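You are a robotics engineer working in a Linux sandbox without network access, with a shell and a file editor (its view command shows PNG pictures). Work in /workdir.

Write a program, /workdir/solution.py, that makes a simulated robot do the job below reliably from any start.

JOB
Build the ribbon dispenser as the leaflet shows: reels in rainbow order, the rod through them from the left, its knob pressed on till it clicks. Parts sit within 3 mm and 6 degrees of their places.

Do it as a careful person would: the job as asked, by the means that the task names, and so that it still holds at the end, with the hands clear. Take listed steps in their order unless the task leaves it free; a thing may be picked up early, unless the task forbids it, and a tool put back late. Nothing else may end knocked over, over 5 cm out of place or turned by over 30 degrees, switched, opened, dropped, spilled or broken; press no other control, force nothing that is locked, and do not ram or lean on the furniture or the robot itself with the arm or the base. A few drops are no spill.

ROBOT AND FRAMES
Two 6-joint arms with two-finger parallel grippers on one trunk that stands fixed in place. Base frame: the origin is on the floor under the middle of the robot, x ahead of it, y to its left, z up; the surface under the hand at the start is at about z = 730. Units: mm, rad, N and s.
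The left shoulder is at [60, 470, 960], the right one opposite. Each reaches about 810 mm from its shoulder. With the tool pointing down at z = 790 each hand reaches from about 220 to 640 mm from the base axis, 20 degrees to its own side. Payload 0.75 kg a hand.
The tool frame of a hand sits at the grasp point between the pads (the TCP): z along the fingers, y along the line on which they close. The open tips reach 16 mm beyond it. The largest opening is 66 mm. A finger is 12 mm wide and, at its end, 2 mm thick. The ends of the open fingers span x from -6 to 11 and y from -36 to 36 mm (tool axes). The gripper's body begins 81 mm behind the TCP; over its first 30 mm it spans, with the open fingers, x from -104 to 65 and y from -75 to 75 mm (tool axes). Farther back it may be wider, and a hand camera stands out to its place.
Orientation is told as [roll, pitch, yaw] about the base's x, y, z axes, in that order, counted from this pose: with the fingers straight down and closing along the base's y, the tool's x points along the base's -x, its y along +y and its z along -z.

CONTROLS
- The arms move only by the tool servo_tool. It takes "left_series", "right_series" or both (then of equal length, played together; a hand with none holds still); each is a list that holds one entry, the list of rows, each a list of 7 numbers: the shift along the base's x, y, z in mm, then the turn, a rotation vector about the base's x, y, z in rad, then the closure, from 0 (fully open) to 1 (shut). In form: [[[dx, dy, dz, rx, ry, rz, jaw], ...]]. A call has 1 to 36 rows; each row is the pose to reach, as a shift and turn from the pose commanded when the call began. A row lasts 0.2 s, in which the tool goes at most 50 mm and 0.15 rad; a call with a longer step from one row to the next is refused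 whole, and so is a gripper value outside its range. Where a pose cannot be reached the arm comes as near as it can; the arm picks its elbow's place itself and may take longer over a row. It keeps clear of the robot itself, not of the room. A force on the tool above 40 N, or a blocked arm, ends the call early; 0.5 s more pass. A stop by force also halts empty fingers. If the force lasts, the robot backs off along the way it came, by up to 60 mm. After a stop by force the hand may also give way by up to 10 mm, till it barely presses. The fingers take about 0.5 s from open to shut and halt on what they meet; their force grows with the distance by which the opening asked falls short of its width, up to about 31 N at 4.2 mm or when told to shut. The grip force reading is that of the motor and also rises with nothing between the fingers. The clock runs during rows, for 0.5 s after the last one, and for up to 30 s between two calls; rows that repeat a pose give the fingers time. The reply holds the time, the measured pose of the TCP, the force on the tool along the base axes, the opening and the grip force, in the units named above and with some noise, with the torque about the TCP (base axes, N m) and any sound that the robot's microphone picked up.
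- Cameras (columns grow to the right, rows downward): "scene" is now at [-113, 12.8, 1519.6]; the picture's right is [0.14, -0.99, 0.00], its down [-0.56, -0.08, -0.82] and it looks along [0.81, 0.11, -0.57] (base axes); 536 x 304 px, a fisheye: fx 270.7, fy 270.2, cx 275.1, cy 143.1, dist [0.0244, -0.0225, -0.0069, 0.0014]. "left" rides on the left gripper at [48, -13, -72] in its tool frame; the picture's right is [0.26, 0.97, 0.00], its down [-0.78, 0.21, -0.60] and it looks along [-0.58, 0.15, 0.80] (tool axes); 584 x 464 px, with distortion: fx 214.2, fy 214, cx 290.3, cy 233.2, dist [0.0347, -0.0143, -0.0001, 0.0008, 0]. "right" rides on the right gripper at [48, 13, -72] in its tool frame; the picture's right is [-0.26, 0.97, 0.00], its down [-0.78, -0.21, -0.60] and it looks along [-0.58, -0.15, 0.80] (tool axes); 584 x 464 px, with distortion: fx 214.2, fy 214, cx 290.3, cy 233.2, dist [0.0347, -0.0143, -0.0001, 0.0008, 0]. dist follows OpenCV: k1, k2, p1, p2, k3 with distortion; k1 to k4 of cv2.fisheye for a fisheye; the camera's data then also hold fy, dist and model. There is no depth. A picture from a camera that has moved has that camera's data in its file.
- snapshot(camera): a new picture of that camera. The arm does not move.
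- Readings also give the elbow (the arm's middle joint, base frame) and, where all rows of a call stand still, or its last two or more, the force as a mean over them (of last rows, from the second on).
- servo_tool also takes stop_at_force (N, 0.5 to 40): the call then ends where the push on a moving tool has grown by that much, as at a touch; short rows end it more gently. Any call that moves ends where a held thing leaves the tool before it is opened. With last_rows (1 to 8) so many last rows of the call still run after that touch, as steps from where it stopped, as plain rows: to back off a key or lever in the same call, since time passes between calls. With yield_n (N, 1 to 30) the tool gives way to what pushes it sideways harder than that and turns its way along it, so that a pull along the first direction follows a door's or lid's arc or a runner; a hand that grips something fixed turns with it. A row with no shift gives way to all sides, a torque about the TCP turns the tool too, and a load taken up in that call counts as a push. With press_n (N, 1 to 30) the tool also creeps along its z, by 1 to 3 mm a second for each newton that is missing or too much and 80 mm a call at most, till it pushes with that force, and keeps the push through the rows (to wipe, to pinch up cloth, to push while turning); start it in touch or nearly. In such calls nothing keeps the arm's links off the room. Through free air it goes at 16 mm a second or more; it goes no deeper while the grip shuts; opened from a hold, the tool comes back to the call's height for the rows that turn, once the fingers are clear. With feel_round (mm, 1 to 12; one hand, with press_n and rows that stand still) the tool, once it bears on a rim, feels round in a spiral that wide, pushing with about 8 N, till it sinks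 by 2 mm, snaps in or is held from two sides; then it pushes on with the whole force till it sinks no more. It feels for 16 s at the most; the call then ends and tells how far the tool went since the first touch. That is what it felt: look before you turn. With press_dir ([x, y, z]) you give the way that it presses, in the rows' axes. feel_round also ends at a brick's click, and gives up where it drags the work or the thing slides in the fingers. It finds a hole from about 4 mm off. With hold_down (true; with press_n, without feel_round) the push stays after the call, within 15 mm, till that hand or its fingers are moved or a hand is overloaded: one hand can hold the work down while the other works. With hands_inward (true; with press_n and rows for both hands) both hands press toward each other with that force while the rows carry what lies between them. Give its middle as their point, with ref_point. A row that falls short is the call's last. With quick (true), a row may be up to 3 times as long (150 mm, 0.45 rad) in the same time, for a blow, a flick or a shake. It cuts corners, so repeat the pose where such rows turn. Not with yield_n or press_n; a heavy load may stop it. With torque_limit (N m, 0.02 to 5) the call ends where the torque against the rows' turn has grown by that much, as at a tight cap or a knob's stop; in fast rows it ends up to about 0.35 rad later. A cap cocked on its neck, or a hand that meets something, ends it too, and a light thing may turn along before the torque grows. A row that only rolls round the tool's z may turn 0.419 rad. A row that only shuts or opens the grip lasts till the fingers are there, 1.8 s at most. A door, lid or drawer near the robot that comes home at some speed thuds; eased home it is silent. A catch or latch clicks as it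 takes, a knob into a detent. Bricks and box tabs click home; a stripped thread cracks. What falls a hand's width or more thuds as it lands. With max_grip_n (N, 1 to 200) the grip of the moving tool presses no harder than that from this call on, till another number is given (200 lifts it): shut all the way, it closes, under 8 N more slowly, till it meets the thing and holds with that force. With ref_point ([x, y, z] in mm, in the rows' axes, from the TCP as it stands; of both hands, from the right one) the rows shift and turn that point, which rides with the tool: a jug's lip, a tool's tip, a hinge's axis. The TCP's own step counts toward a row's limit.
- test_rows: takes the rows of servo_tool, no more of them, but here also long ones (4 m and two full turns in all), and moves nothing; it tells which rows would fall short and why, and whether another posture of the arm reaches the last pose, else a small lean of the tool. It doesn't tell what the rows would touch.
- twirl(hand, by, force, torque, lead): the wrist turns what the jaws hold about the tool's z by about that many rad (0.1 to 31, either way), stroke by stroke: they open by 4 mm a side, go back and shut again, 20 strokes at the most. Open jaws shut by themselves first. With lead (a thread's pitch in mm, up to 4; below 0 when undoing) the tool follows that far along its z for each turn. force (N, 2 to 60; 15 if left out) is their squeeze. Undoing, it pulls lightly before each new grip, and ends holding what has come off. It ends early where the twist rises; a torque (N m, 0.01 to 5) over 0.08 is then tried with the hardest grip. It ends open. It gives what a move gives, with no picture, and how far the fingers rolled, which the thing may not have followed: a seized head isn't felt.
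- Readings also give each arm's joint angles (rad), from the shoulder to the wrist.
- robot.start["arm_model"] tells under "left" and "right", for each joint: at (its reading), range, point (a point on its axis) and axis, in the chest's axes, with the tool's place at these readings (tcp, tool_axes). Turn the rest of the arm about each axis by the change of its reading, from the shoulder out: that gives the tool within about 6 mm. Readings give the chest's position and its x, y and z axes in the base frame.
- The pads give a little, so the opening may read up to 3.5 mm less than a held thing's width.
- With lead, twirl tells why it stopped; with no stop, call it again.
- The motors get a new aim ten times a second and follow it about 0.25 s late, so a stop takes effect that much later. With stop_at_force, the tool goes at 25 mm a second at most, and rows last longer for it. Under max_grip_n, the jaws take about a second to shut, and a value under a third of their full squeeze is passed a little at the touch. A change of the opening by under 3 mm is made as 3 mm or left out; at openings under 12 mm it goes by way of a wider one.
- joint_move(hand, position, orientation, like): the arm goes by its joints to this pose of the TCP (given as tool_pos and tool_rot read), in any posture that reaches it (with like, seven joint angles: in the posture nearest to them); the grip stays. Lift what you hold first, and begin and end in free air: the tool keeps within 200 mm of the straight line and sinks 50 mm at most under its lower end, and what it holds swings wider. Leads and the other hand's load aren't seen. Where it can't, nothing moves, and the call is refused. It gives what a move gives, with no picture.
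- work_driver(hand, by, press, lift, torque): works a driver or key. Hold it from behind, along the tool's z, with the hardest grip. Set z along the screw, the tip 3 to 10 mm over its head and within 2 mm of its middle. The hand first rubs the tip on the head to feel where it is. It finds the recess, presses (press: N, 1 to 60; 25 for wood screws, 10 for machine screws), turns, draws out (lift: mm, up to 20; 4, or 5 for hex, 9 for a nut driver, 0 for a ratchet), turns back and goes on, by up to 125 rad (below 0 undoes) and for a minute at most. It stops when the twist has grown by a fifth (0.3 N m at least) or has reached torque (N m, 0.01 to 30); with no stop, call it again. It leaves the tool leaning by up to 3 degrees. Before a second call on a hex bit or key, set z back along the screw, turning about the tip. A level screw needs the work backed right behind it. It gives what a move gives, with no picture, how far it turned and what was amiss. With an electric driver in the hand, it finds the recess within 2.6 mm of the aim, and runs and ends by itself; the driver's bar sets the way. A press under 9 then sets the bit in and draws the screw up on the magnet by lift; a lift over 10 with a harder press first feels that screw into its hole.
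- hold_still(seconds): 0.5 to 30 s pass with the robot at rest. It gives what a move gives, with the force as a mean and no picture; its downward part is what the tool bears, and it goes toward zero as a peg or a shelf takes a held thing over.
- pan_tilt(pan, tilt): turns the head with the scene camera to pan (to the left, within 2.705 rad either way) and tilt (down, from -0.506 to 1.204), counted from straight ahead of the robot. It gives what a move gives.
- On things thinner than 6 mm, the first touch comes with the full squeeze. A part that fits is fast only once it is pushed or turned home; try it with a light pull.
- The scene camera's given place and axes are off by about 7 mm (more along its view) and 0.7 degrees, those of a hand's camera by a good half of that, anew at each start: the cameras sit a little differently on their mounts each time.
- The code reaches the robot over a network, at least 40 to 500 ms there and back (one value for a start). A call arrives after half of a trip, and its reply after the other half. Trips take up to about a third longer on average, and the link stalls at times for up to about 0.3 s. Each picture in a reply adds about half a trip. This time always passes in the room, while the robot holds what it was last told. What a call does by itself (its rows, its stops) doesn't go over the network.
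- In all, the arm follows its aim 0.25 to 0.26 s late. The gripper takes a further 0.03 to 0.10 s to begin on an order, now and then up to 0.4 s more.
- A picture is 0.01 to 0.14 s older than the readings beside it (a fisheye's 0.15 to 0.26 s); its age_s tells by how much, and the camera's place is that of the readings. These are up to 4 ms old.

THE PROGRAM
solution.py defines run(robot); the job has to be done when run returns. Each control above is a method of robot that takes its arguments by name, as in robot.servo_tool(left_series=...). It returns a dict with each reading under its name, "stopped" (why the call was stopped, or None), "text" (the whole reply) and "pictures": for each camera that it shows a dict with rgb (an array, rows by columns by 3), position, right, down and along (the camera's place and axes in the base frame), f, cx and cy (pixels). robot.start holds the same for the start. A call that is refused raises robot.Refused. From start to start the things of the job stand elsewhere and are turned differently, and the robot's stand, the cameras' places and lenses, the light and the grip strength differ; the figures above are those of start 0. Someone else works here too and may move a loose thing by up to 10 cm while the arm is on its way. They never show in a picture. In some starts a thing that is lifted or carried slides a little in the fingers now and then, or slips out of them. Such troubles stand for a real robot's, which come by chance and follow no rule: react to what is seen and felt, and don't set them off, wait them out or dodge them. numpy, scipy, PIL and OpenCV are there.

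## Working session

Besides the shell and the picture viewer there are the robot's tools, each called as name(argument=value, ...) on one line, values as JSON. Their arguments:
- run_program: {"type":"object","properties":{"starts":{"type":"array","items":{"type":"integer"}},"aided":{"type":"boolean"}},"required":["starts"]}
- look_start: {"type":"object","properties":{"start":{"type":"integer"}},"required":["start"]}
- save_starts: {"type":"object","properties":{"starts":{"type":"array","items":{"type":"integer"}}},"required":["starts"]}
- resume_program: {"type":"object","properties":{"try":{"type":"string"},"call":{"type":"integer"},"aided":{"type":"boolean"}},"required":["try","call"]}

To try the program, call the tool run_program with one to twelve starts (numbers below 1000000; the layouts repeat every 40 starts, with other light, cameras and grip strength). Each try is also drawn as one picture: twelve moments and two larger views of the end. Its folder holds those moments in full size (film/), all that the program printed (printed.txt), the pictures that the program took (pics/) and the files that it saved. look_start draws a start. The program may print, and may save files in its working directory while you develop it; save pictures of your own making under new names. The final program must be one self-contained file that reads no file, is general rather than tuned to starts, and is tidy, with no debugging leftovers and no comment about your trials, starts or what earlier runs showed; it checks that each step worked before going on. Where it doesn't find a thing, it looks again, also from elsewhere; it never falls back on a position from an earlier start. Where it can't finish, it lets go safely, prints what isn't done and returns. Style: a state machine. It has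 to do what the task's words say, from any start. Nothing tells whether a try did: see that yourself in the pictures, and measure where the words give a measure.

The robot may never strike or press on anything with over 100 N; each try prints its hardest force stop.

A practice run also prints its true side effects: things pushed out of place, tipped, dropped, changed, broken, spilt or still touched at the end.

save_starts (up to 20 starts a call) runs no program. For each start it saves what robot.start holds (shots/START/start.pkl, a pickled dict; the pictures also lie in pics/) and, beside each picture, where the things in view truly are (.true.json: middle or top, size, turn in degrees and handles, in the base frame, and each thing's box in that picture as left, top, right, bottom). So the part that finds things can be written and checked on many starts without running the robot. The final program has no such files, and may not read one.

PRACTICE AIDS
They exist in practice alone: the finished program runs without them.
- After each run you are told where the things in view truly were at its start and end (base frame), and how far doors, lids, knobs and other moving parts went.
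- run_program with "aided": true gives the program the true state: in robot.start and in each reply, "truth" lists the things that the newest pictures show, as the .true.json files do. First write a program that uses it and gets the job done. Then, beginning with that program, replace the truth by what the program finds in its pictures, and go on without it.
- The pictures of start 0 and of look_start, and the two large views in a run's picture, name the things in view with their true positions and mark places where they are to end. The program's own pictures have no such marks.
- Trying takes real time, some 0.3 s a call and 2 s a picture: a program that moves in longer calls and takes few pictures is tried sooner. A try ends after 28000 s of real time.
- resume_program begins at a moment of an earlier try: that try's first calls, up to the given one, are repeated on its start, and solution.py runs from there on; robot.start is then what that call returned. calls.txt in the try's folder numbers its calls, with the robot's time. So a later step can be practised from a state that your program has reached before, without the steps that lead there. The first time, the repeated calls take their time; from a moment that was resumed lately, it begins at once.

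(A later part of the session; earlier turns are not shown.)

```bash
cd /workdir; cat src/f_parts.py; cat dev/ov.py; cat dev/lg.py; ls runs/046_start2/views
```

```text
# ---------------------------------------------------------------- parts and how to hold them

TIP, PAD_MIDDLE = 16.0, 2.6
HALF_TURNS = [pose(rotation=turn(np.pi * axis)) for axis in (X, Y, Z)]
SPINS = [pose(rotation=turn(angle * Y)) for angle in np.radians(np.arange(0, 360, 7.5))]
ON_FACE, ON_SIDE = turn(np.pi / 2 * X), turn(np.pi / 2 * Y)


class Grasp:
    """A tool pose on a part: the fingertips reach a given depth beyond a point, leaning about the closing line."""

    def __init__(self, point, closing, lean, depth, width, cost):
        along = turn(np.radians(lean) * closing) @ -Z
        self.pose = pose(point, np.c_[np.cross(closing, along), closing, along]) @ pose((-PAD_MIDDLE, 0, depth - TIP))
        self.width, self.cost = width, cost
        self.opening = min(width + 16, 62 if width < 52 else FULL_OPENING) if width else 0


class Kind:
    """What is known of a kind of part: its grasps, the turns that leave it alike, the ways it can lie
    (first the one in which it is set down), and the share of its edges that must match for it to count as seen."""

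    def __init__(self, grasps, symmetries, rests, least_share=FAIR_SHARE):
        self.grasps, self.symmetries, self.rests, self.least_share = grasps, symmetries, rests, least_share
        self.round = len(symmetries) >= len(SPINS)


def leans(most):
    return range(-most, most + 1, 10)


FACE_GRASPS = [Grasp((-15, 0, 39), Y, lean, 6, 10, 0) for lean in leans(60)]  # beside the bore, in which a pad can catch
EDGE_GRASPS = [Grasp((0, 0, height), X, lean, depth, 54, 3 - depth / 10 + abs(height - 48) / 20)
               for height in (32, 48, 60) for lean in leans(140) for depth in (-1, 1, 3, 10)]
CHEEK_KIND = Kind(
    FACE_GRASPS + EDGE_GRASPS,
    [pose(), HALF_TURNS[2]],
    [pose(), pose((0, 0, 5), ON_FACE), pose((0, 0, 27), ON_SIDE)])
RIM_GRASPS = [Grasp((0, 0, 0), X, lean, depth, 50, 1 - depth / 10) for lean in leans(90) for depth in (4, 7, 10)]
REEL_KIND = Kind(
    RIM_GRASPS + [Grasp((0, 0, 0), X, lean, -2, 50, 2) for lean in leans(90) if abs(lean) > 40]
    + [Grasp((0, 0, 20), Y, lean, 7, 18, 1.5) for lean in (-40, 0, 40)],
    SPINS + [spin @ HALF_TURNS[2] for spin in SPINS],
    [pose((0, 0, 9), ON_FACE), pose((0, 0, 25))], 0.35)
ROD_KIND = Kind(
    [Grasp((0, 9, 0), sign * X, sign * lean, depth, 22, 1 - depth / 8)
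     for sign in SIGNS for lean in range(-60, 1, 10) for depth in (3, 5, 8)],
    SPINS, [pose((0, 0, 10.9), turn(0.035 * X))], POOR_SHARE)
KNOB_KIND = Kind(
    [Grasp((0, -9, 0), sign * X, sign * lean, depth, 22, 1 - depth / 8)
     for sign in SIGNS for lean in range(-60, 91, 10) for depth in (3, 5, 8)],
    SPINS, [pose((0, 0, 11)), pose((0, 0, 0), ON_FACE.T), pose((0, 0, 19), ON_FACE)], 0.35)
END_GRASPS = [grasp for grasp in KNOB_KIND.grasps if min(grasp.pose[1, 0], grasp.pose[1, 2]) > 0.45]
RAIL_KIND = Kind(
    [Grasp((0, offset, 0), X, lean, depth, 22, abs(offset - 36) / 30 + (lean / 50) ** 2 - depth / 5)
     for offset in (-36, -12, 12, 33, 48) for lean in leans(50) for depth in (-1, 1, 3.4)],
    [pose()] + HALF_TURNS, [pose((0, 0, 5)), pose((0, 0, 11), ON_SIDE)])
BACKING_POSES = [Grasp((0, HEAD_LENGTH, -1.5) + 5.2 * turn(np.radians(-lean) * X) @ Y, -X, lean, 0, 0, 0)
                 for lean in (40, 50)]  # a corner of the shut fingertips just under the middle of the rod's head
DRAGGING_POSES = [Grasp((0, 0, 0), turn(yaw * Z) @ Y, lean, 0, 0, 0)
                  for yaw in np.radians(leans(180)[::2]) for lean in leans(50)]


class Part:
    """A loose part: where it is believed to be, in the board frame, or in the tool's while it is held."""

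    def __init__(self, name, kind, shape, colour, frame, stands=()):
        self.name, self.kind, self.shape, self.colour = name, kind, shape, colour
        self.pose, self.stands = frame, stands
        self.grasp = self.grip = self.grip_doubt = None
        self.skin = np.vstack([shape.corners[::3], shape.edges[::6, :3]])

    def middle(self):
        return carry(self.pose, self.shape.middle)

    def top(self):
        """The point of its surface right over its middle."""
        above = self.middle() + 200 * Z
        return above - cast(above, -Z[None], [(self.shape, self.pose)])[0] * Z

    def doubt(self, frame, shift, angle):
        """Covariance of its pose from deviations along the outer axes; a round part's spin is left alone."""
        covariance = spread(shift, angle)
        if self.kind.round:
            keep = np.eye(6)
            keep[3:, 3:] -= 0.999 * np.outer(frame[:3, 1], frame[:3, 1])
            covariance = keep @ covariance @ keep.T
        return covariance


def misfit(part, frame, place):
    """How far a part's pose is from a place, in mm and degrees, whichever way round it is."""
    if part.kind.round:
        angle = degrees_between(frame[:3, 1], place[:3, 1])
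        angle = min(angle, 180 - angle) if part.kind is REEL_KIND else angle
    else:
        angle = min(np.degrees(np.linalg.norm(difference(frame @ other, place)[3:])) for other in part.kind.symmetries)
    return np.linalg.norm(frame[:3, 3] - place[:3, 3]), angle


def distinct(part, frames):
    """Those of a part's poses that differ from the ones before them."""
    kept = []
    for frame in frames:
        if all(np.greater(misfit(part, frame, other), (5, 10)).any() for other in kept):
            kept.append(frame)
    return kept


def look_alikes(part, frame):
    """Poses that a picture may confuse with a given one: shifted lengthwise, or end for end."""
    ways = (frame, turned_about(frame, carry(frame, part.shape.middle), np.pi * frame[:3, 2]))
    return [way @ pose(shift * Y) for way in ways for shift in (0, 9, -9, 18, -18)]


def tube(sections, spacing):
    """Points on the skin of a tube through rectangular (z, x0, x1, y0, y1) sections."""
    points = []
    for first, last in zip(sections, sections[1:]):
        for z, x0, x1, y0, y1 in np.linspace(first, last, int(abs(first[0] - last[0]) / spacing) + 2):
            xs, ys = (np.linspace(a, b, int((b - a) / spacing) + 2) for a, b in ((x0, x1), (y0, y1)))
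            points += [(x, y, z) for x in xs for y in (y0, y1)] + [(x, y, z) for x in (x0, x1) for y in ys[1:-1]]
    return np.array(points)


FINGER_SKIN = np.vstack([tube([(TIP, -3, 8.4, 0, 2.5), (4, -6.5, 11.3, 0, 6), (-20, -15, 17.3, 2, 13)], 4),
                         tube([(-26, -18, 19, 3, 15), (-52, -26, 23, 6, 26), (-80, -24, 22, 6, 26)], 10)])
BODY_SKIN = np.vstack([tube([(-81, -12, 12, -12, 12), (-81, -40, 25, -28, 28), (-81, -60, 38, -44, 44),
                             (-81, -82, 52, -60, 60), (-81, -104, 65, -75, 75), (-115, -104, 65, -75, 75)], 17),
                       tube([(-135, -70, 60, -55, 55), (-250, -50, 50, -50, 50)], 25),
                       tube([(-66, 38, 62, -24, 24), (-80, 38, 66, -24, 24)], 12)])
SIGHT_LINE = np.linspace((48, 0, -72), (10, 0, 0), 18)
SURROUNDINGS = Shape([block((-900, 900), (-1200, 1200), (-50, -6), "mat", traced=False),
                      block((-300, 300), (-900, MAT[2] - 50), (-6, 40), "mat", traced=False),
                      block((-300, 300), (MAT[3] + 80, 900), (-6, 40), "mat", traced=False),
                      block((MAT[1] + 75, 500), (-900, 900), (-6, 270), "mat", traced=False)])


def finger_skin(opening):
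    half = FINGER_SKIN + Y * opening / 2
    return np.vstack([half, half * [1, -1, 1]])


def finger_bodies(tool, opening):
    return [(FINGERS[side], tool @ pose(side * Y * opening / 2)) for side in SIGNS]


def clearance(points, bodies, limit):
    """How far the nearest of the points stays outside the bodies, up to a limit."""
    for shape, frame in bodies:
        local = carry(inverse(frame), points)
        near = ((shape.lows < local.max(0) + limit) & (shape.highs > local.min(0) - limit)).all(1)
        for i in np.flatnonzero(near):
            close = local[((local > shape.lows[i] - limit) & (local < shape.highs[i] + limit)).all(1)]
            if len(close):
                planes = shape.pieces[i].planes
                limit = min(limit, (close @ planes[:, :3].T + planes[:, 3]).max(1).min())
                if limit < 0:
                    return limit
    return limit


def posture_cost(arm, tool):
    """Low for a posture that is upright and far from the arm's limits and the trunk."""
    q = arm.joints(tool) if tool[2, 2] < -0.3 else None
    room = -1 if q is None else arm.trunk_room(q)
    if room < 0:
        return np.inf
    return (1.5 * (1 + tool[2, 2]) + 2.5 * max(0, 1.4 - q[2]) ** 2 + 40 * max(0, q[1] - 1.05) ** 2
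            + 8 * max(0, 0.55 - q[4]) ** 2 + 0.04 * (q[3] ** 2 + q[5] ** 2) + 3 * max(0, 1 - room / 35) ** 2)


def crowding_cost(tool, grasp, obstacles):
    """Low where the hand has room at a grasp, open and shut, and on its way out, and its camera sees the fingers."""
    back = tool @ pose(-18 * Z)
    fingers = np.vstack([carry(tool, finger_skin(grasp.width)), carry(tool, finger_skin(grasp.opening)),
                         carry(back, finger_skin(grasp.opening))])
    finger_room = clearance(fingers, obstacles, 3.0)
    body_room = clearance(carry(tool, BODY_SKIN), obstacles, 18.0) if finger_room > 0.5 else 0
    if body_room < 5:
        return np.inf
    hidden = clearance(carry(tool, SIGHT_LINE), obstacles, 0.0) < 0
    return 1.5 * (1 - finger_room / 3) ** 2 + 2 * (1 - body_room / 18) ** 2 + 3 * hidden


class Station:
    """A place where a part is taken or left, with what stands round it.

    The part may have to come in along a long straight lead, and may be let go a little high."""

    def __init__(self, part, frame, obstacles, preference=None, heights=(0,), lead=(0,)):
        self.frames = [frame @ symmetry for symmetry in part.kind.symmetries]
        self.obstacles, self.preference, self.heights, self.lead = obstacles, preference, heights, lead
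        self.options, self.crowding = functools.cache(self.options), functools.cache(self.crowding)

    def options(self, arm, grasp):
        """The ways round and the heights of the part in which an arm reaches a grasp on it, cheapest first."""
        found = []
        for way, frame in enumerate(self.frames):
            tool = frame @ grasp.pose
            cost = max(posture_cost(arm, shifted(tool, shift)) for shift in self.lead)
            if cost < np.inf:
                cost += self.preference(tool) if self.preference else 0
                found += [(cost + 0.15 * height, way, height) for height in self.heights]
        return sorted(found)

    def crowding(self, grasp, way, height):
        return crowding_cost(shifted(self.frames[way], height * Z) @ grasp.pose, grasp, self.obstacles)

    def best(self, arm, grasp, bound=np.inf):
        """The cheapest pose of the part for an arm and a grasp, and its cost."""
        frame = None
        for cost, way, height in self.options(arm, grasp):
            if cost >= bound:
                break
            cost += self.crowding(grasp, way, height)
            if cost < bound:
                frame, bound = shifted(self.frames[way], height * Z), cost
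        return frame, bound


class Plan:
    def __init__(self, cost=np.inf, arm=None, grasp=None, start=None, end=None):
        self.cost, self.arm, self.grasp, self.start, self.end = cost, arm, grasp, start, end
        self.grip = grasp and inverse(grasp.pose)

    def upset_by(self, grip):
        """Whether the part sits so differently in the fingers that the hand may have no room at the end."""
        change = difference(inverse(grip), inverse(self.grip))
        return np.linalg.norm(change[:3]) > 3.5 or np.linalg.norm(change[3:]) > 0.1


def plan_carry(source, target, arms, grasps, bound=np.inf):
    """The best arm and grasp to take a part from one station to another."""
    candidates = [(grasp.cost + source.options(arm, grasp)[0][0] + target.options(arm, grasp)[0][0], arm, grasp)
                  for arm, grasp in itertools.product(arms, grasps) if source.options(arm, grasp) and target.options(arm, grasp)]
    plan = Plan(bound)
    for least, arm, grasp in sorted(candidates, key=lambda candidate: candidate[0]):
        if least >= plan.cost:
            break
        start, take = source.best(arm, grasp, plan.cost - grasp.cost - target.options(arm, grasp)[0][0])
        if start is not None:
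            end, leave = target.best(arm, grasp, plan.cost - grasp.cost - take)
            if end is not None:
                plan = Plan(grasp.cost + take + leave, arm, grasp, start, end)
    return plan
# ov.py run out scale cols half  n[:x,y,z] ...   crops of logged views with the last fit of each drawn
from lib import *
sys.path.insert(0,'/workdir/dev'); import prog
run=sorted(glob.glob(f'/workdir/runs/{sys.argv[1]}*'))[0]; s=float(sys.argv[3]); cols=int(sys.argv[4]); half=int(sys.argv[5]); ims=[]
F=pickle.load(open(run+'/fits.pkl','rb'))
def B(b): return [(eval(n),f) for n,f in b]
for a in sys.argv[6:]:
    raw=a.endswith('r'); a=a.rstrip('r'); n=int(a.split(':')[0]); v,b,prior,cov=pickle.load(open(f'{run}/views/{n:03d}.pkl','rb')); v.rgb=v.rgb.astype(np.float32)
    fs=[f for f in F if any(x[0]==n for x in f[2])]; sets=[]; c=None
    if fs:
        f=max(fs,key=lambda f:f[6][2]); _,bb,car=[x for x in f[2] if x[0]==n][0]; fr=car@f[6][0]; c=fr[:3,3]; b=[(f[1],fr)]+bb
        sets=[edge_traces(v,[0],B(b),2,2.0),edge_traces(v,[1,2],B(b),2,3.0)]
    else: sets=[edge_traces(v,[0,1],B(b),2),grid_traces(v,B(b),2)]
    if ':' in a: c=[float(x) for x in a.split(':')[1].split(',')]
    im=overlay(v,[] if raw else sets,around(v,c,half) if half and c is not None else None,s,.75); cv2.putText(im,str(n),(3,14),0,.5,(0,255,255)); ims.append(im)
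show(sys.argv[2],tile(ims,cols))
import sys,glob,pickle,numpy as np
L=pickle.load(open(glob.glob('/workdir/runs/'+sys.argv[1]+'/log.pkl')[0],'rb'))
for n,name,k,r in L:
    if int(sys.argv[2])<=n<=int(sys.argv[3]) and 'left_force' in r: print(n,name[:5],*[f"{h[0]} {r[h+'_tool_pos']} F{r[h+'_force']} w{r[h+'_gripper_width']}" for h in('left','right')],r['stopped'] or '')
179.pkl
184.pkl
186.pkl
188.pkl
191.pkl
193.pkl
200.pkl
206.pkl
208.pkl
211.pkl
213.pkl
215.pkl
217.pkl
220.pkl
224.pkl
229.pkl
231.pkl
234.pkl
239.pkl
243.pkl
245.pkl
248.pkl
250.pkl
252.pkl
254.pkl
257.pkl
261.pkl
263.pkl
268.pkl
273.pkl
277.pkl
279.pkl
281.pkl
284.pkl
287.pkl
289.pkl
291.pkl
294.pkl
297.pkl
299.pkl
301.pkl
304.pkl
307.pkl
309.pkl
311.pkl
314.pkl
```

```bash
cd /workdir; cat runs/046_start2/trace.txt | cut -c1-200 | head -120; cd dev; python3 lg.py 046_start2 177 320 | cut -c1-220 | head -100
```

```text
177    0 STATE prepare cheek
177    0 plan right 0.7 take [ 3.  0. -9.] cam [-9.  0. -3.] leave [ 3.  0. -9.] cam [-9.  0. -3.] [ 0.1 76.6  4. ] tcp [-16.    0.   49.3] 0.0s
177    0 plan right 0.5 take [ 3.  0. -9.] cam [-9.  0. -3.] leave [ 3.  0. -9.] cam [-9.  0. -3.] [ 0.1 76.6  4. ] tcp [-16.    0.   49.3] 0.0s
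177    0 plan right 1.0 take [ 5.  0. -9.] cam [-9.  0. -5.] leave [ 5. -0. -9.] cam [-9.  0. -5.] [ 0.1 76.6  4. ] tcp [-17.7   0.   49. ] 0.0s
177    0 plan right 0.4 take [ 3.  0. -9.] cam [-9.  0. -3.] leave [ 3.  0. -9.] cam [-9.  0. -3.] [ 0.1 76.6  4. ] tcp [-16.    0.   49.3] 0.0s
177    0 plan right 1.7 take [ 6.  0. -8.] cam [-8.  0. -6.] leave [ 6. -0. -8.] cam [-8.  0. -6.] [ 0.1 76.6  4. ] tcp [-19.4   0.   48.3] 0.0s
177    0 plan right 0.4 take [  2.   0. -10.] cam [-10.   0.  -2.] leave [  2.   0. -10.] cam [-10.   0.  -2.] [ 0.1 76.6  4. ] tcp [-14.2   0.   49.3] 0.0s
177    0 plan right 0.5 take [  2.   0. -10.] cam [-10.   0.  -2.] leave [  2.   0. -10.] cam [-10.   0.  -2.] [ 0.1 76.6  4. ] tcp [-14.2   0.   49.3] 0.0s
177    0 plan right 0.4 take [ 3.  0. -9.] cam [-9.  0. -3.] leave [ 3.  0. -9.] cam [-9.  0. -3.] [ 0.1 76.6  4. ] tcp [-16.    0.   49.3] 0.0s
177    0 plan right 0.4 take [ 3.  0. -9.] cam [-9.  0. -3.] leave [ 3.  0. -9.] cam [-9.  0. -3.] [ 0.1 76.6  4. ] tcp [-16.    0.   49.3] 0.0s
177    0 plan right 0.4 take [ 3.  0. -9.] cam [-9.  0. -3.] leave [ 3.  0. -9.] cam [-9.  0. -3.] [ 0.1 76.6  4. ] tcp [-16.    0.   49.3] 0.0s
177    0 plan right 0.5 take [  2.   0. -10.] cam [-10.   0.  -2.] leave [  2.   0. -10.] cam [-10.   0.  -2.] [ 0.1 76.6  4. ] tcp [-14.2   0.   49.3] 0.0s
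177    0 plan right 0.6 take [  2.   0. -10.] cam [-10.   0.  -2.] leave [  2.   0. -10.] cam [-10.   0.  -2.] [ 0.1 76.6  4. ] tcp [-14.2   0.   49.3] 0.0s
177    0 plan right 0.5 take [ 3.  0. -9.] cam [-9.  0. -3.] leave [ 3.  0. -9.] cam [-9.  0. -3.] [ 0.1 76.6  4. ] tcp [-16.    0.   49.3] 0.0s
177    0 plan right 0.6 take [ 3.  0. -9.] cam [-9.  0. -3.] leave [ 3.  0. -9.] cam [-9.  0. -3.] [ 0.1 76.6  4. ] tcp [-16.    0.   49.3] 0.0s
177    0 plan right 0.4 take [  2.   0. -10.] cam [-10.   0.  -2.] leave [  2.   0. -10.] cam [-10.   0.  -2.] [ 0.1 76.6  4. ] tcp [-14.2   0.   49.3] 0.0s
177    0 plan right 0.4 take [  2.   0. -10.] cam [-10.   0.  -2.] leave [  2.   0. -10.] cam [-10.   0.  -2.] [ 0.1 76.6  4. ] tcp [-14.2   0.   49.3] 0.0s
177    0 STATE drag cheek
178  600   move l 8 at [-218.2  171.2   95.7] err [-0.4 -0.1 -0.7  0.1  0.3 -0.3] F [-2  5  0]
179  600   cam 0.81 0/11 [ 0.3 -0.   0.6  0.   0.  -0. ] s0 2.2s
180  604   move l 4 at [-218.   170.7   72.7] err [-0.1 -0.6  0.3  0.1  0.3 -0.3] F [ 1 -1  1]
181  608   press l err [-1.1  1.4  1.9 -0.  -0.1  0.2] want [-0. -0. -5.] F [ 1 -2  0]
182  611   move l 7 at [-184.3  199.9  106. ] err [-1.1 -0.2 -0.3 -0.   0.1 -0.1] F [ 1  0 -3]
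182  611 STATE choose cheek
182  611 STATE find cheek
183  614   move l 15 at [-278.1  152.5  111. ] err [-2.1 -1.  -1.1 -0.2  0.1 -0.2] F [-2  4  1]
184  614   cam 0.95 0/1 [ 0.1  0.1 -0.4 -0.  -0.   0. ] s0 0.1s
184  614     fit CHEEK 70 0.53 [-2.1 -3.9 -2.6  0.4  5.  -3.1] sd [1.3 0.5 2.8 0.5 1.7 0.3]
184  614       colour 0.98
184  614     fit CHEEK 25 0.20 [-0.9  0.3 -0.8  1.6  1.8  1.2] sd [3.2 0.9 1.2 0.9 1.2 1.4]
184  614     fit CHEEK 71 0.53 [-1.9 -0.1 -0.2 -0.1 -0.1  0.4] sd [0.9 0.3 1.  0.4 1.4 0.3]
184  614       colour 0.99
184  614     fit CHEEK 61 0.45 [-4.2 -0.9 -0.2  0.1  0.2 -0.7] sd [0.9 0.4 1.  0.5 1.6 0.4]
184  614       colour 0.96
184  614     fit CHEEK 60 0.47 [-1.8 -2.2 -0.2  0.  -0.5  2.3] sd [0.6 0.3 1.  0.5 1.1 0.4]
184  614       colour 0.97
184  614     fit CHEEK 23 0.19 [ 2.7 -0.8  0.1 -1.2  0.9  4. ] sd [2.  0.5 1.  0.6 1.3 0.9]
184  614     fit CHEEK 60 0.47 [ 0.9  5.5  0.1  0.1 -0.3 -4.2] sd [0.6 0.3 1.  0.5 1.1 0.4]
184  614       colour 0.95
184  614     fit CHEEK 27 0.19 [-2.6 -4.4 -0.1  0.6  0.3  6.7] sd [0.6 0.5 0.9 0.7 1.  0.5]
184  614     fit CHEEK 35 0.25 [-5.5 -0.2 -0.3  2.4 -1.4  5.4] sd [1.  0.4 1.  0.5 0.9 0.5]
184  614     fit CHEEK 27 0.20 [-4.3  0.4 -0.1  2.  -0.4  1.6] sd [1.3 0.5 1.  0.5 1.5 0.7]
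184  614     fit CHEEK 21 0.14 [-1.5 -4.2 -0.1 -0.2  0.7  6.3] sd [0.6 0.6 1.  0.7 1.  0.6]
184  614     fit CHEEK 44 0.34 [-2.7 -0.5 -4.6  3.   5.7 -3.2] sd [1.2 0.6 2.  0.9 2.4 0.6]
184  614       colour 0.89
184  614     fit CHEEK 42 0.35 [ 1.  -0.7  0.1 -5.9 -2.2  3.5] sd [1.2 0.6 2.  0.7 2.  0.6]
184  614       colour 0.97
184  614     fit CHEEK 21 0.19 [-1.4  0.1 -2.5  0.4  4.6 -0.7] sd [2.1 0.8 3.3 1.1 2.2 0.8]
184  614     fit CHEEK 16 0.15 [ 1.4  1.2 -0.8 -3.9 -6.4 -4.3] sd [2.5 1.1 3.8 1.2 2.1 1.5]
184  614     fit CHEEK 22 0.22 [-3.9 -2.2 -2.2 -1.8  3.8 -4.7] sd [2.3 1.  3.9 1.3 3.  1.3]
184  614     fit CHEEK 43 0.33 [-0.4 -3.7 -0.2 -2.1 -1.2 -3.5] sd [1.9 0.6 2.2 0.8 2.2 0.6]
184  614       colour 0.98
184  614     fit CHEEK 37 0.31 [-0.8  2.5 -2.3 10.8 -7.   1.1] sd [1.3 0.9 2.4 1.4 1.8 0.8]
184  614       colour 0.76
184  614     fit CHEEK 32 0.28 [ 4.7 -2.6 -0.1  5.3 -1.1  1.9] sd [1.4 0.7 2.4 1.4 1.8 1.1]
184  614     fit CHEEK 27 0.21 [-0.3  2.4 -0.1 -1.9 -3.9 -1.1] sd [1.4 0.6 2.2 1.1 1.2 0.9]
184  614     fit CHEEK 36 0.34 [ 0.8  0.6 -1.3 -6.  -1.4 -0.6] sd [1.5 0.7 2.7 0.7 2.2 0.8]
184  614       colour 0.95
184  614     fit CHEEK 25 0.25 [-4.5 -4.1 -2.7  5.1  0.1 -4.2] sd [1.9 1.1 3.8 0.7 2.6 1. ]
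184  614     fit CHEEK 32 0.22 [-5.4  0.3 -0.5  2.5  2.1  0.5] sd [1.2 0.8 1.9 1.5 2.3 1.1]
184  614     fit CHEEK 70 0.52 [-0.  -0.  -0.1  0.   0.1 -0. ] sd [0.9 0.3 1.  0.4 1.4 0.3]
184  614       colour 0.99
184  614     fit CHEEK 34 0.26 [ 1.3 -1.4  0.   0.5  0.2 -0.9] sd [1.  0.7 0.9 0.9 1.4 0.5]
184  614     fit CHEEK 35 0.25 [ 0.3  0.3 -0.  -1.4 -0.5  0. ] sd [0.7 0.5 1.  0.5 1.3 0.5]
184  614     fit CHEEK 13 0.10 [ 0.6  1.2 -0.   0.3 -0.1 -1.2] sd [0.8 1.3 1.  1.3 1.6 1.1]
184  614     fit CHEEK 20 0.14 [ 0.7  3.7  0.   0.8 -0.   0.2] sd [1.  0.9 1.  1.  1.8 0.9]
184  614 spot cheek True 1 [-224.1  171.3   26.8] [ 0. -1.  0.]
185  619   move l 6 at [-266.7  159.2   84.8] err [ 0.  -0.5  0.8 -0.1  0.2  0.3] F [ 3 -6 -2]
186  619   cam 0.93 0/1 [ 0.1  0.1 -0.   0.  -0.1 -0. ] s0 0.1s
187  624   move l 18 at [-225.   127.1   83.7] err [-0.7 -0.  -0.4 -0.1 -0.2 -0.2] F [0 0 2]
188  624   cam 0.82 0/11 [ 0.4 -0.2  0.   0.1  0.1  0. ] s0 1.0s
190  634   move l 31 at [-246.4  209.7   83.8] err [ 0.3  0.5 -0.3  0.1 -0.1 -0.3] F [1 0 2]
191  634   cam 0.96 0/1 [ 0.  -0.   0.1  0.   0.1  0. ] s0 0.2s
191  634     fit CHEEK 386 0.63 [ 3.1  0.9 -5.7 -0.1  0.2 -0.2] sd [0.1 0.1 0.2 0.1 0.2 0.1]
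191  634       colour 0.99
191  634     fit CHEEK 386 0.63 [-1.3 -3.4 -7.9  0.2  8.3 -3. ] sd [0.1 0.1 0.2 0.1 0.2 0.1]
191  634       colour 0.99
191  634     fit CHEEK 46 0.18 [-0.8 -0.   0.4 -0.5 -0.7  1.2] sd [2.9 0.6 1.1 0.5 1.5 0.9]
191  634     fit CHEEK 378 0.62 [ 1.8  0.7 -5.5 -0.2 -0.3 -0.3] sd [0.1 0.1 0.2 0.1 0.2 0.1]
191  634       colour 0.99
191  634     fit CHEEK 232 0.39 [ 1.1 -1.3 -4.  -0.1  2.1  3.1] sd [0.2 0.1 0.4 0.2 0.5 0.2]
191  634     fit CHEEK 58 0.09 [-0.4  2.2 -0.   1.4  1.5  0.5] sd [0.7 0.2 0.4 0.3 0.7 0.5]
191  634     fit CHEEK 84 0.13 [ 2.7 -0.   0.4  1.8 -1.5 -0.4] sd [0.4 0.2 0.3 0.3 0.4 0.4]
191  634     fit CHEEK 269 0.44 [-6.8 -0.2  1.6  1.4  4.9  1. ] sd [0.2 0.1 0.3 0.1 0.3 0.2]
191  634     fit CHEEK 124 0.24 [-7.1 -2.4  1.8  4.   0.5  9.2] sd [0.3 0.2 0.5 0.3 0.6 0.3]
191  634     fit CHEEK 114 0.23 [-5.7  1.7 -0.5  2.6  1.7  0.4] sd [0.4 0.3 0.6 0.4 0.8 0.4]
191  634     fit CHEEK 85 0.16 [-4.8  4.   2.8  5.4  4.4 -3.3] sd [0.6 0.3 0.7 0.3 1.1 0.5]
191  634     fit CHEEK 69 0.12 [-1.3  2.   0.1  4.9 -2.3  1. ] sd [0.5 0.3 0.4 0.3 0.7 0.4]
191  634     fit CHEEK 95 0.20 [-0.9 -1.   0.4  6.6 -0.2 -1.3] sd [0.4 0.3 0.6 0.3 0.6 0.4]
191  634     fit CHEEK 81 0.15 [-1.7  3.3 -1.1  3.8  0.4 -2.8] sd [0.5 0.2 0.4 0.3 0.8 0.4]
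191  634     fit CHEEK 88 0.16 [-1.4  3.  -1.6  3.2 -1.  -0.8] sd [0.6 0.3 0.5 0.3 0.8 0.4]
191  634     fit CHEEK 122 0.24 [-2.5  0.6 -5.9 -1.2  7.6  1.9] sd [0.2 0.3 0.6 0.4 0.6 0.3]
191  634     fit CHEEK 127 0.24 [-5.1 -2.1 -1.8  1.6  1.4  6.2] sd [0.3 0.2 0.5 0.3 0.6 0.3]
191  634     fit CHEEK 80 0.15 [ 0.4  1.5 -4.   2.9 -1.   4.1] sd [0.6 0.3 0.3 0.3 0.8 0.5]
191  634     fit CHEEK 89 0.19 [-5.2  1.7 -2.6  1.9  2.2 -1.6] sd [0.5 0.3 0.6 0.4 0.8 0.4]
191  634     fit CHEEK 386 0.63 [ 0.  0. -0. -0.  0.  0.] sd [0.1 0.1 0.2 0.1 0.2 0.1]
191  634       colour 0.99
191  634     fit CHEEK 134 0.24 [ 1.5  1.7  0.1  7.  -0.6 -0.6] sd [0.2 0.3 0.4 0.3 0.4 0.2]
191  634     fit CHEEK 129 0.20 [-1.   0.3 -0.  -1.9 -0.2  0.1] sd [0.2 0.2 0.4 0.2 0.4 0.2]
191  634     fit CHEEK 55 0.09 [ 0.2 -0.2  2.1 -3.8 -6.  -1.7] sd [0.2 0.4 0.6 0.5 0.7 0.4]
191  634     fit CHEEK 56 0.10 [-1.5  1.2 -0.8  7.7  2.4  1.4] sd [0.2 0.4 0.6 0.5 0.7 0.5]
191  634 spot cheek True 4 [-221.   172.3   21.2] [ 0. -1.  0.]
191  634 STATE prepare cheek
191  634 plan right 0.7 take [ 3.  0. -9.] cam [-9.  0. -3.] leave [ 3.  0. -9.] cam [-9.  0. -3.] [ 0.1 76.6  4. ] tcp [-16.    0.   49.3] 0.0s
191  634 plan right 0.5 take [ 3.  0. -9.] cam [-9.  0. -3.] leave [ 3.  0. -9.] cam [-9.  0. -3.] [ 0.1 76.6  4. ] tcp [-16.    0.   49.3] 0.0s
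191  634 plan right 1.0 take [ 5.  0. -9.] cam [-9.  0. -5.] leave [ 5. -0. -9.] cam [-9.  0. -5.] [ 0.1 76.6  4. ] tcp [-17.7   0.   49. ] 0.0s
191  634 plan right 0.4 take [ 3.  0. -9.] cam [-9.  0. -3.] leave [ 3.  0. -9.] cam [-9.  0. -3.] [ 0.1 76.6  4. ] tcp [-16.    0.   49.3] 0.0s
191  634 plan right 1.7 take [ 6.  0. -8.] cam [-8.  0. -6.] leave [ 6. -0. -8.] cam [-8.  0. -6.] [ 0.1 76.6  4. ] tcp [-19.4   0.   48.3] 0.0s
191  634 plan right 0.4 take [  2.   0. -10.] cam [-10.   0.  -2.] leave [  2.   0. -10.] cam [-10.   0.  -2.] [ 0.1 76.6  4. ] tcp [-14.2   0.   49.3] 0.0s
191  634 plan right 0.5 take [  2.   0. -10.] cam [-10.   0.  -2.] leave [  2.   0. -10.] cam [-10.   0.  -2.] [ 0.1 76.6  4. ] tcp [-14.2   0.   49.3] 0.0s
191  634 plan right 0.4 take [ 3.  0. -9.] cam [-9.  0. -3.] leave [ 3.  0. -9.] cam [-9.  0. -3.] [ 0.1 76.6  4. ] tcp [-16.    0.   49.3] 0.0s
191  634 plan right 0.4 take [ 3.  0. -9.] cam [-9.  0. -3.] leave [ 3.  0. -9.] cam [-9.  0. -3.] [ 0.1 76.6  4. ] tcp [-16.    0.   49.3] 0.0s
191  634 plan right 0.4 take [ 3.  0. -9.] cam [-9.  0. -3.] leave [ 3.  0. -9.] cam [-9.  0. -3.] [ 0.1 76.6  4. ] tcp [-16.    0.   49.3] 0.0s
191  634 plan right 0.5 take [  2.   0. -10.] cam [-10.   0.  -2.] leave [  2.   0. -10.] cam [-10.   0.  -2.] [ 0.1 76.6  4. ] tcp [-14.2   0.   49.3] 0.0s
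191  634 plan right 0.6 take [  2.   0. -10.] cam [-10.   0.  -2.] leave [  2.   0. -10.] cam [-10.   0.  -2.] [ 0.1 76.6  4. ] tcp [-14.2   0.   49.3] 0.0s
191  634 plan right 0.5 take [ 3.  0. -9.] cam [-9.  0. -3.] leave [ 3.  0. -9.] cam [-9.  0. -3.] [ 0.1 76.6  4. ] tcp [-16.    0.   49.3] 0.0s
191  634 plan right 0.6 take [ 3.  0. -9.] cam [-9.  0. -3.] leave [ 3.  0. -9.] cam [-9.  0. -3.] [ 0.1 76.6  4. ] tcp [-16.    0.   49.3] 0.0s
191  634 plan right 0.4 take [  2.   0. -10.] cam [-10.   0.  -2.] leave [  2.   0. -10.] cam [-10.   0.  -2.] [ 0.1 76.6  4. ] tcp [-14.2   0.   49.3] 0.0s
191  634 plan right 0.4 take [  2.   0. -10.] cam [-10.   0.  -2.] leave [  2.   0. -10.] cam [-10.   0.  -2.] [ 0.1 76.6  4. ] tcp [-14.2   0.   49.3] 0.0s
191  634 STATE drag cheek
178 servo l [287.5, 24.1, 829.7] F[-2.5, 4.9, 0.1] w0.0 r [330.2, -410.4, 989.9] F[3.7, 1.3, 0.4] w65.9 
180 servo l [287.9, 23.5, 806.9] F[0.9, -1.1, 1.1] w0.0 r [330.2, -410.4, 989.9] F[2.2, 1.2, -0.3] w65.9 
181 servo l [319.7, 53.9, 802.0] F[0.9, -2.4, -0.3] w0.0 r [330.2, -410.4, 989.9] F[3.8, 1.2, 0.5] w65.9 
182 servo l [321.1, 52.7, 839.9] F[0.9, 0.0, -3.1] w0.0 r [330.2, -410.4, 989.9] F[3.6, 0.4, 0.3] w65.9 
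183 servo l [227.9, 7.0, 843.4] F[-2.3, 3.7, 1.0] w65.9 r [330.2, -410.4, 989.9] F[3.4, 0.3, 0.9] w65.9 
185 servo l [238.8, 12.4, 818.2] F[2.6, -6.4, -2.1] w65.9 r [330.2, -410.4, 989.9] F[2.6, 0.6, 0.4] w65.9 
187 servo l [280.7, -20.0, 817.2] F[-0.4, 0.3, 1.7] w65.9 r [330.2, -410.4, 989.9] F[3.0, -0.1, 1.0] w65.9 
189 servo l [259.5, 59.8, 824.6] F[2.0, -5.7, -0.7] w65.9 r [330.2, -410.4, 989.9] F[3.1, 1.2, 0.8] w65.9 
190 servo l [259.1, 63.4, 817.8] F[1.0, 0.3, 2.2] w65.9 r [330.2, -410.4, 989.9] F[3.4, 1.4, 0.6] w65.9 
192 servo l [285.3, 24.2, 827.3] F[-2.2, 5.1, 0.5] w0.0 r [330.2, -410.4, 989.9] F[2.5, 1.1, 0.3] w65.9 
194 servo l [285.7, 23.4, 805.0] F[1.0, -1.1, 2.0] w0.0 r [330.2, -410.4, 989.9] F[2.1, -0.1, 0.5] w65.9 
195 servo l [285.4, 24.4, 802.0] F[0.8, -2.2, -1.5] w0.0 r [330.2, -410.4, 989.9] F[3.1, 1.4, 0.9] w65.9 
196 servo l [285.2, 23.2, 803.1] F[-1.3, 2.3, -1.2] w0.0 r [330.2, -410.4, 989.9] F[3.9, 1.2, 0.3] w65.9 
197 servo l [318.5, 52.5, 797.6] F[2.1, -3.0, 0.3] w0.0 r [330.2, -410.4, 989.9] F[3.8, 0.7, -0.4] w65.9 
198 servo l [319.8, 53.1, 836.0] F[0.6, -1.1, -2.7] w0.0 r [330.2, -410.4, 989.9] F[2.9, 0.8, 1.2] w65.9 
199 servo l [227.8, 6.6, 843.1] F[-2.0, 4.1, 0.3] w65.9 r [330.2, -410.4, 989.9] F[2.9, 0.7, 0.2] w65.9 
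201 servo l [351.4, 357.5, 990.1] F[3.7, -1.5, 0.8] w65.9 r [330.1, -410.4, 989.9] F[3.4, 0.5, 0.1] w65.9 
202 servo l [331.0, 410.1, 990.0] F[3.9, -0.6, 0.8] w65.9 r [330.1, -410.4, 989.9] F[3.5, 0.7, 0.7] w65.9 
203 joint l [331.0, 410.1, 990.0] F[3.4, -1.4, 0.8] w65.9 r [330.2, -410.6, 989.9] F[-0.4, 0.4, 0.2] w65.9 
204 servo l [330.9, 410.1, 990.0] F[4.2, -1.1, 1.6] w65.9 r [308.9, -85.8, 817.5] F[-2.4, -3.1, 0.7] w65.9 
205 servo l [330.9, 410.1, 990.0] F[3.5, -1.6, 1.0] w65.9 r [308.6, -85.6, 817.5] F[-2.5, -2.0, 1.3] w65.9 
207 servo l [330.9, 410.1, 990.0] F[2.9, -1.0, 0.8] w65.9 r [328.9, -134.6, 817.3] F[1.1, 0.5, 1.3] w65.9 
209 servo l [330.9, 410.1, 990.0] F[3.2, 0.2, 0.5] w65.9 r [348.1, -57.4, 859.0] F[-3.0, -3.7, 0.3] w65.9 
210 servo l [330.9, 410.1, 990.0] F[2.4, -1.2, 0.8] w65.9 r [349.6, -52.1, 818.3] F[-0.5, 0.2, 2.5] w65.9 
212 servo l [330.9, 410.1, 990.0] F[3.6, -1.7, 0.0] w65.9 r [234.2, -20.8, 852.8] F[0.8, 2.0, -1.1] w65.9 
214 servo l [330.9, 410.1, 990.0] F[2.9, -1.3, 0.5] w65.9 r [304.3, -94.5, 828.4] F[2.8, 4.6, -1.6] w65.9 
216 servo l [330.9, 410.1, 990.0] F[2.9, -0.8, 0.6] w65.9 r [324.4, -143.7, 828.5] F[0.1, 0.9, 2.3] w65.9 
218 servo l [330.9, 410.1, 990.0] F[4.0, -0.5, 1.2] w65.9 r [344.1, -68.7, 859.9] F[-1.6, -0.5, 0.9] w65.9 
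219 servo l [330.9, 410.1, 990.0] F[2.2, -0.9, 1.9] w65.9 r [345.6, -63.0, 829.3] F[-0.8, -0.8, 1.3] w65.9 
221 servo l [330.9, 410.1, 990.0] F[4.0, -0.5, 1.2] w65.9 r [359.3, -361.4, 988.4] F[3.9, 0.0, 0.4] w65.9 
222 servo l [330.9, 410.1, 990.0] F[3.3, -0.9, 0.4] w65.9 r [329.5, -410.8, 990.2] F[3.7, 1.0, -0.4] w65.9 
223 servo l [246.9, 71.0, 846.5] F[-1.8, 3.7, 1.2] w65.9 r [329.5, -410.8, 990.2] F[2.9, 0.3, -0.7] w65.9 
225 servo l [331.6, 407.9, 989.7] F[3.9, -0.4, 0.6] w65.9 r [329.5, -410.8, 990.2] F[3.4, 0.3, -0.2] w65.9 
226 servo l [330.5, 409.4, 989.9] F[2.0, 0.1, 0.3] w65.9 r [329.5, -410.8, 990.2] F[4.0, 1.2, -0.6] w65.9 
227 servo l [330.5, 409.4, 989.9] F[3.1, -1.0, -0.1] w65.9 r [324.6, -91.6, 817.3] F[0.0, 0.0, 1.3] w65.9 
228 servo l [330.5, 409.4, 989.9] F[2.8, -0.5, -0.7] w65.9 r [324.5, -92.0, 803.0] F[1.0, 0.5, 1.4] w65.9 
230 servo l [330.5, 409.4, 989.9] F[3.3, -1.2, -0.2] w65.9 r [345.4, -140.8, 804.2] F[0.1, 0.1, 1.4] w65.9 
232 servo l [330.5, 409.4, 989.9] F[3.4, 0.1, -0.6] w65.9 r [365.2, -64.5, 829.0] F[-1.9, -3.8, -0.1] w65.9 
233 servo l [330.5, 409.4, 989.9] F[2.8, -1.2, -0.2] w65.9 r [367.0, -58.8, 804.0] F[0.3, 0.7, 1.6] w65.9 
235 servo l [330.5, 409.4, 989.9] F[3.3, -1.8, -0.1] w65.9 r [370.2, -345.4, 987.3] F[3.8, 1.1, 0.2] w65.9 
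236 servo l [330.5, 409.4, 989.9] F[3.2, 0.2, -1.1] w65.9 r [329.3, -410.2, 989.5] F[3.1, 0.2, 0.3] w65.9 
237 servo l [332.8, 64.6, 843.7] F[-2.9, 3.9, -0.1] w65.9 r [329.2, -410.2, 989.5] F[3.4, 1.3, 0.4] w65.9 
238 servo l [332.2, 62.4, 842.4] F[-3.5, 4.2, 0.1] w65.9 r [329.2, -410.2, 989.5] F[3.0, 0.6, 0.6] w65.9 
240 servo l [337.9, 398.7, 990.4] F[3.1, -0.5, 1.2] w65.9 r [329.2, -410.2, 989.5] F[3.2, 1.0, 0.8] w65.9 
241 servo l [329.9, 410.3, 990.7] F[3.7, -0.9, 0.9] w65.9 r [329.2, -410.2, 989.5] F[2.9, 0.3, 0.9] w65.9 
242 servo l [329.9, 410.3, 990.7] F[3.8, -0.7, 1.0] w65.9 r [310.8, -120.6, 837.5] F[-2.3, -3.0, 0.5] w65.9 
244 servo l [329.9, 410.3, 990.7] F[3.0, -1.1, 0.3] w65.9 r [331.2, -168.5, 837.2] F[0.2, -0.4, 1.8] w65.9 
246 servo l [329.9, 410.3, 990.7] F[3.7, -1.3, 0.3] w65.9 r [351.6, -90.0, 859.1] F[-3.6, -3.0, 0.0] w65.9 
247 servo l [329.9, 410.3, 990.7] F[3.1, -1.7, 1.1] w65.9 r [352.0, -88.5, 836.8] F[0.8, 0.7, 1.9] w65.9 
249 servo l [329.8, 410.3, 990.7] F[3.3, -1.6, 1.0] w65.9 r [324.6, -37.3, 849.0] F[-2.2, -4.2, 0.5] w65.9 
251 servo l [329.8, 410.3, 990.7] F[2.6, -0.9, 0.4] w65.9 r [330.1, -238.4, 799.7] F[2.8, 1.9, -1.9] w65.9 
253 servo l [329.8, 410.3, 990.7] F[3.5, -0.9, 1.8] w65.9 r [350.4, -288.1, 798.6] F[3.0, 2.4, -1.9] w65.9 
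255 servo l [329.8, 410.3, 990.7] F[2.9, -0.3, 0.3] w65.9 r [371.7, -208.8, 799.0] F[-2.6, -2.7, 1.6] w65.9 
256 servo l [329.8, 410.3, 990.7] F[3.7, -1.0, 1.1] w65.9 r [371.8, -207.1, 799.7] F[-3.2, -2.1, 1.0] w65.9 
258 servo l [329.8, 410.3, 990.6] F[3.1, -0.8, 1.1] w65.9 r [331.2, -407.5, 989.6] F[3.0, 0.5, 0.6] w65.9 
259 servo l [329.8, 410.3, 990.6] F[3.6, -0.1, 1.0] w65.9 r [328.7, -409.8, 989.5] F[3.0, -0.2, -1.0] w65.9 
260 servo l [332.1, 203.8, 842.4] F[0.1, 0.6, -0.1] w65.9 r [328.7, -409.8, 989.5] F[2.6, 0.8, -0.9] w65.9 
262 servo l [491.7, 41.0, 792.0] F[-1.7, 2.8, 1.0] w65.9 r [328.7, -409.9, 989.5] F[2.1, 1.4, -0.3] w65.9 
264 servo l [422.1, 335.3, 993.3] F[4.1, -2.9, 0.4] w65.9 r [328.7, -409.9, 989.5] F[1.7, 0.5, -0.8] w65.9 
265 servo l [329.8, 410.3, 990.8] F[2.9, -1.1, 1.4] w65.9 r [328.6, -409.9, 989.5] F[1.6, 2.0, -0.8] w65.9 
266 servo l [329.7, 410.4, 991.1] F[2.4, -0.1, 0.5] w65.9 r [527.3, -100.5, 852.7] F[-4.5, -3.2, 0.5] w65.9 
267 servo l [329.7, 410.4, 991.1] F[2.8, -1.1, -0.3] w65.9 r [530.2, -52.9, 815.3] F[-5.2, -4.4, -0.1] w65.9 
269 servo l [329.7, 410.3, 991.1] F[3.5, -1.1, 0.2] w65.9 r [397.8, -351.4, 995.1] F[3.8, 0.9, -0.4] w65.9 
270 servo l [329.7, 410.3, 991.1] F[2.9, -1.5, 0.0] w65.9 r [329.7, -409.4, 990.0] F[3.4, 0.1, -0.2] w65.9 
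271 servo l [531.7, 164.8, 810.7] F[-4.6, 2.8, 0.8] w65.9 r [329.7, -409.4, 990.0] F[2.9, 0.7, -0.6] w65.9 
272 servo l [538.7, 144.2, 784.4] F[-5.1, 3.2, 1.8] w65.9 r [329.7, -409.4, 990.0] F[3.9, 1.4, 0.5] w65.9 
274 servo l [367.2, 384.0, 991.9] F[4.3, -2.2, -0.4] w65.9 r [329.7, -409.4, 990.0] F[2.5, 1.1, 0.2] w65.9 
275 servo l [329.5, 410.5, 989.9] F[4.0, -0.8, 0.7] w65.9 r [329.6, -409.4, 990.0] F[3.1, 1.5, 1.2] w65.9 
276 servo l [329.1, 410.6, 989.5] F[2.0, -1.3, 2.0] w65.9 r [325.5, -178.5, 847.2] F[-2.0, -2.2, 0.4] w65.9 
278 servo l [329.1, 410.6, 989.5] F[2.5, -1.4, 0.6] w65.9 r [411.1, -139.5, 823.5] F[-3.0, -2.2, 0.8] w65.9 
280 servo l [329.1, 410.6, 989.5] F[4.3, -1.1, 0.1] w65.9 r [432.3, -188.3, 823.0] F[0.2, 0.2, 0.6] w65.9 
282 servo l [329.0, 410.6, 989.5] F[3.3, -1.0, 0.8] w65.9 r [453.7, -107.3, 829.4] F[-3.5, -3.8, 0.5] w65.9 
283 servo l [329.0, 410.6, 989.5] F[3.1, -1.7, 1.2] w65.9 r [454.5, -105.2, 825.4] F[0.8, -0.8, 1.5] w65.9 
285 servo l [329.0, 410.6, 989.5] F[3.6, 0.1, 0.7] w65.9 r [455.8, -104.9, 827.5] F[-1.6, -1.0, 0.1] w65.9 
286 servo l [329.0, 410.6, 989.5] F[3.9, -1.0, 0.9] w65.9 r [430.0, -129.0, 850.4] F[4.0, 4.5, -2.0] w65.9 
288 servo l [329.0, 410.6, 989.5] F[3.3, -1.3, 1.0] w65.9 r [435.1, -122.2, 817.6] F[5.0, 3.4, -1.6] w65.9 
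290 servo l [329.0, 410.6, 989.5] F[3.4, 0.1, 0.1] w65.9 r [454.7, -170.9, 816.1] F[5.0, 2.9, -1.0] w65.9 
292 servo l [329.0, 410.6, 989.5] F[3.6, -1.2, 0.5] w65.9 r [475.8, -90.4, 818.0] F[-4.4, -4.9, 0.5] w65.9 
293 servo l [329.0, 410.6, 989.5] F[2.8, -0.9, 1.4] w65.9 r [476.3, -90.0, 817.7] F[-3.1, -2.4, 0.1] w65.9 
295 servo l [329.0, 410.6, 989.5] F[3.5, -0.5, 0.4] w65.9 r [476.3, -90.4, 817.8] F[-2.9, -3.2, -0.9] w65.9 
296 servo l [329.0, 410.6, 989.5] F[3.4, -1.4, 0.5] w65.9 r [429.0, -129.8, 851.4] F[5.8, 3.2, -0.3] w65.9 
298 servo l [329.0, 410.6, 989.5] F[3.7, -0.7, 0.4] w65.9 r [424.2, -107.3, 832.3] F[5.6, 3.6, -1.4] w65.9 
300 servo l [329.0, 410.7, 989.5] F[3.6, -0.9, 0.0] w65.9 r [443.0, -156.7, 831.5] F[-0.2, 0.2, 2.0] w65.9 
302 servo l [329.0, 410.7, 989.5] F[1.9, 0.4, 0.8] w65.9 r [466.2, -77.4, 860.6] F[1.3, 0.4, 1.6] w65.9 
303 servo l [329.0, 410.7, 989.5] F[2.6, -1.7, 0.4] w65.9 r [465.6, -74.6, 833.9] F[1.2, 1.9, 1.3] w65.9 
305 servo l [329.0, 410.7, 989.5] F[3.2, -1.5, 0.7] w65.9 r [465.1, -74.9, 832.9] F[-2.3, -1.8, -0.5] w65.9 
306 servo l [329.0, 410.7, 989.5] F[2.8, -0.6, 0.8] w65.9 r [427.8, -129.5, 850.9] F[4.9, 4.7, -0.9] w65.9 
308 servo l [329.0, 410.7, 989.5] F[2.6, -0.3, 0.5] w65.9 r [420.6, -112.5, 839.9] F[5.9, 4.7, -1.0] w65.9 
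310 servo l [329.0, 410.7, 989.5] F[3.0, 0.2, 1.1] w65.9 r [441.6, -161.6, 839.2] F[-0.6, 0.5, 1.3] w65.9 
312 servo l [329.0, 410.7, 989.5] F[3.0, -0.3, 1.2] w65.9 r [462.1, -82.0, 860.1] F[-4.3, -3.7, -0.5] w65.9 
313 servo l [328.7, 410.7, 989.4] F[3.6, -1.4, 0.8] w65.9 r [462.0, -80.4, 840.2] F[0.8, -0.4, 1.9] w65.9 
315 servo l [328.7, 410.7, 989.3] F[2.2, -0.2, 0.7] w65.9 r [462.0, -80.2, 839.8] F[-0.9, -0.1, -0.3] w65.9 
316 servo l [328.7, 410.7, 989.3] F[3.8, -0.5, 0.6] w65.9 r [399.5, -338.3, 995.6] F[3.3, 2.1, 0.6] w65.9 
317 servo l [328.7, 410.7, 989.3] F[2.3, -0.9, 0.1] w65.9 r [331.2, -409.0, 990.1] F[3.6, 1.4, 0.4] w65.9 
```

```bash
cd /workdir/dev; export OMP_NUM_THREADS=1 OPENBLAS_NUM_THREADS=1; python3 ov.py 046_start2 out 1.2 4 130 179:-135,0,5 193:-135,0,5 206:-135,0,5 215:-135,0,5 229:-135,0,5 243:-135,0,5 250:-135,0,5 252:-135,0,5 254:-135,0,5 257:-135,0,5 277:-135,0,5 279:-135,0,5
```

```text
(no output)
```

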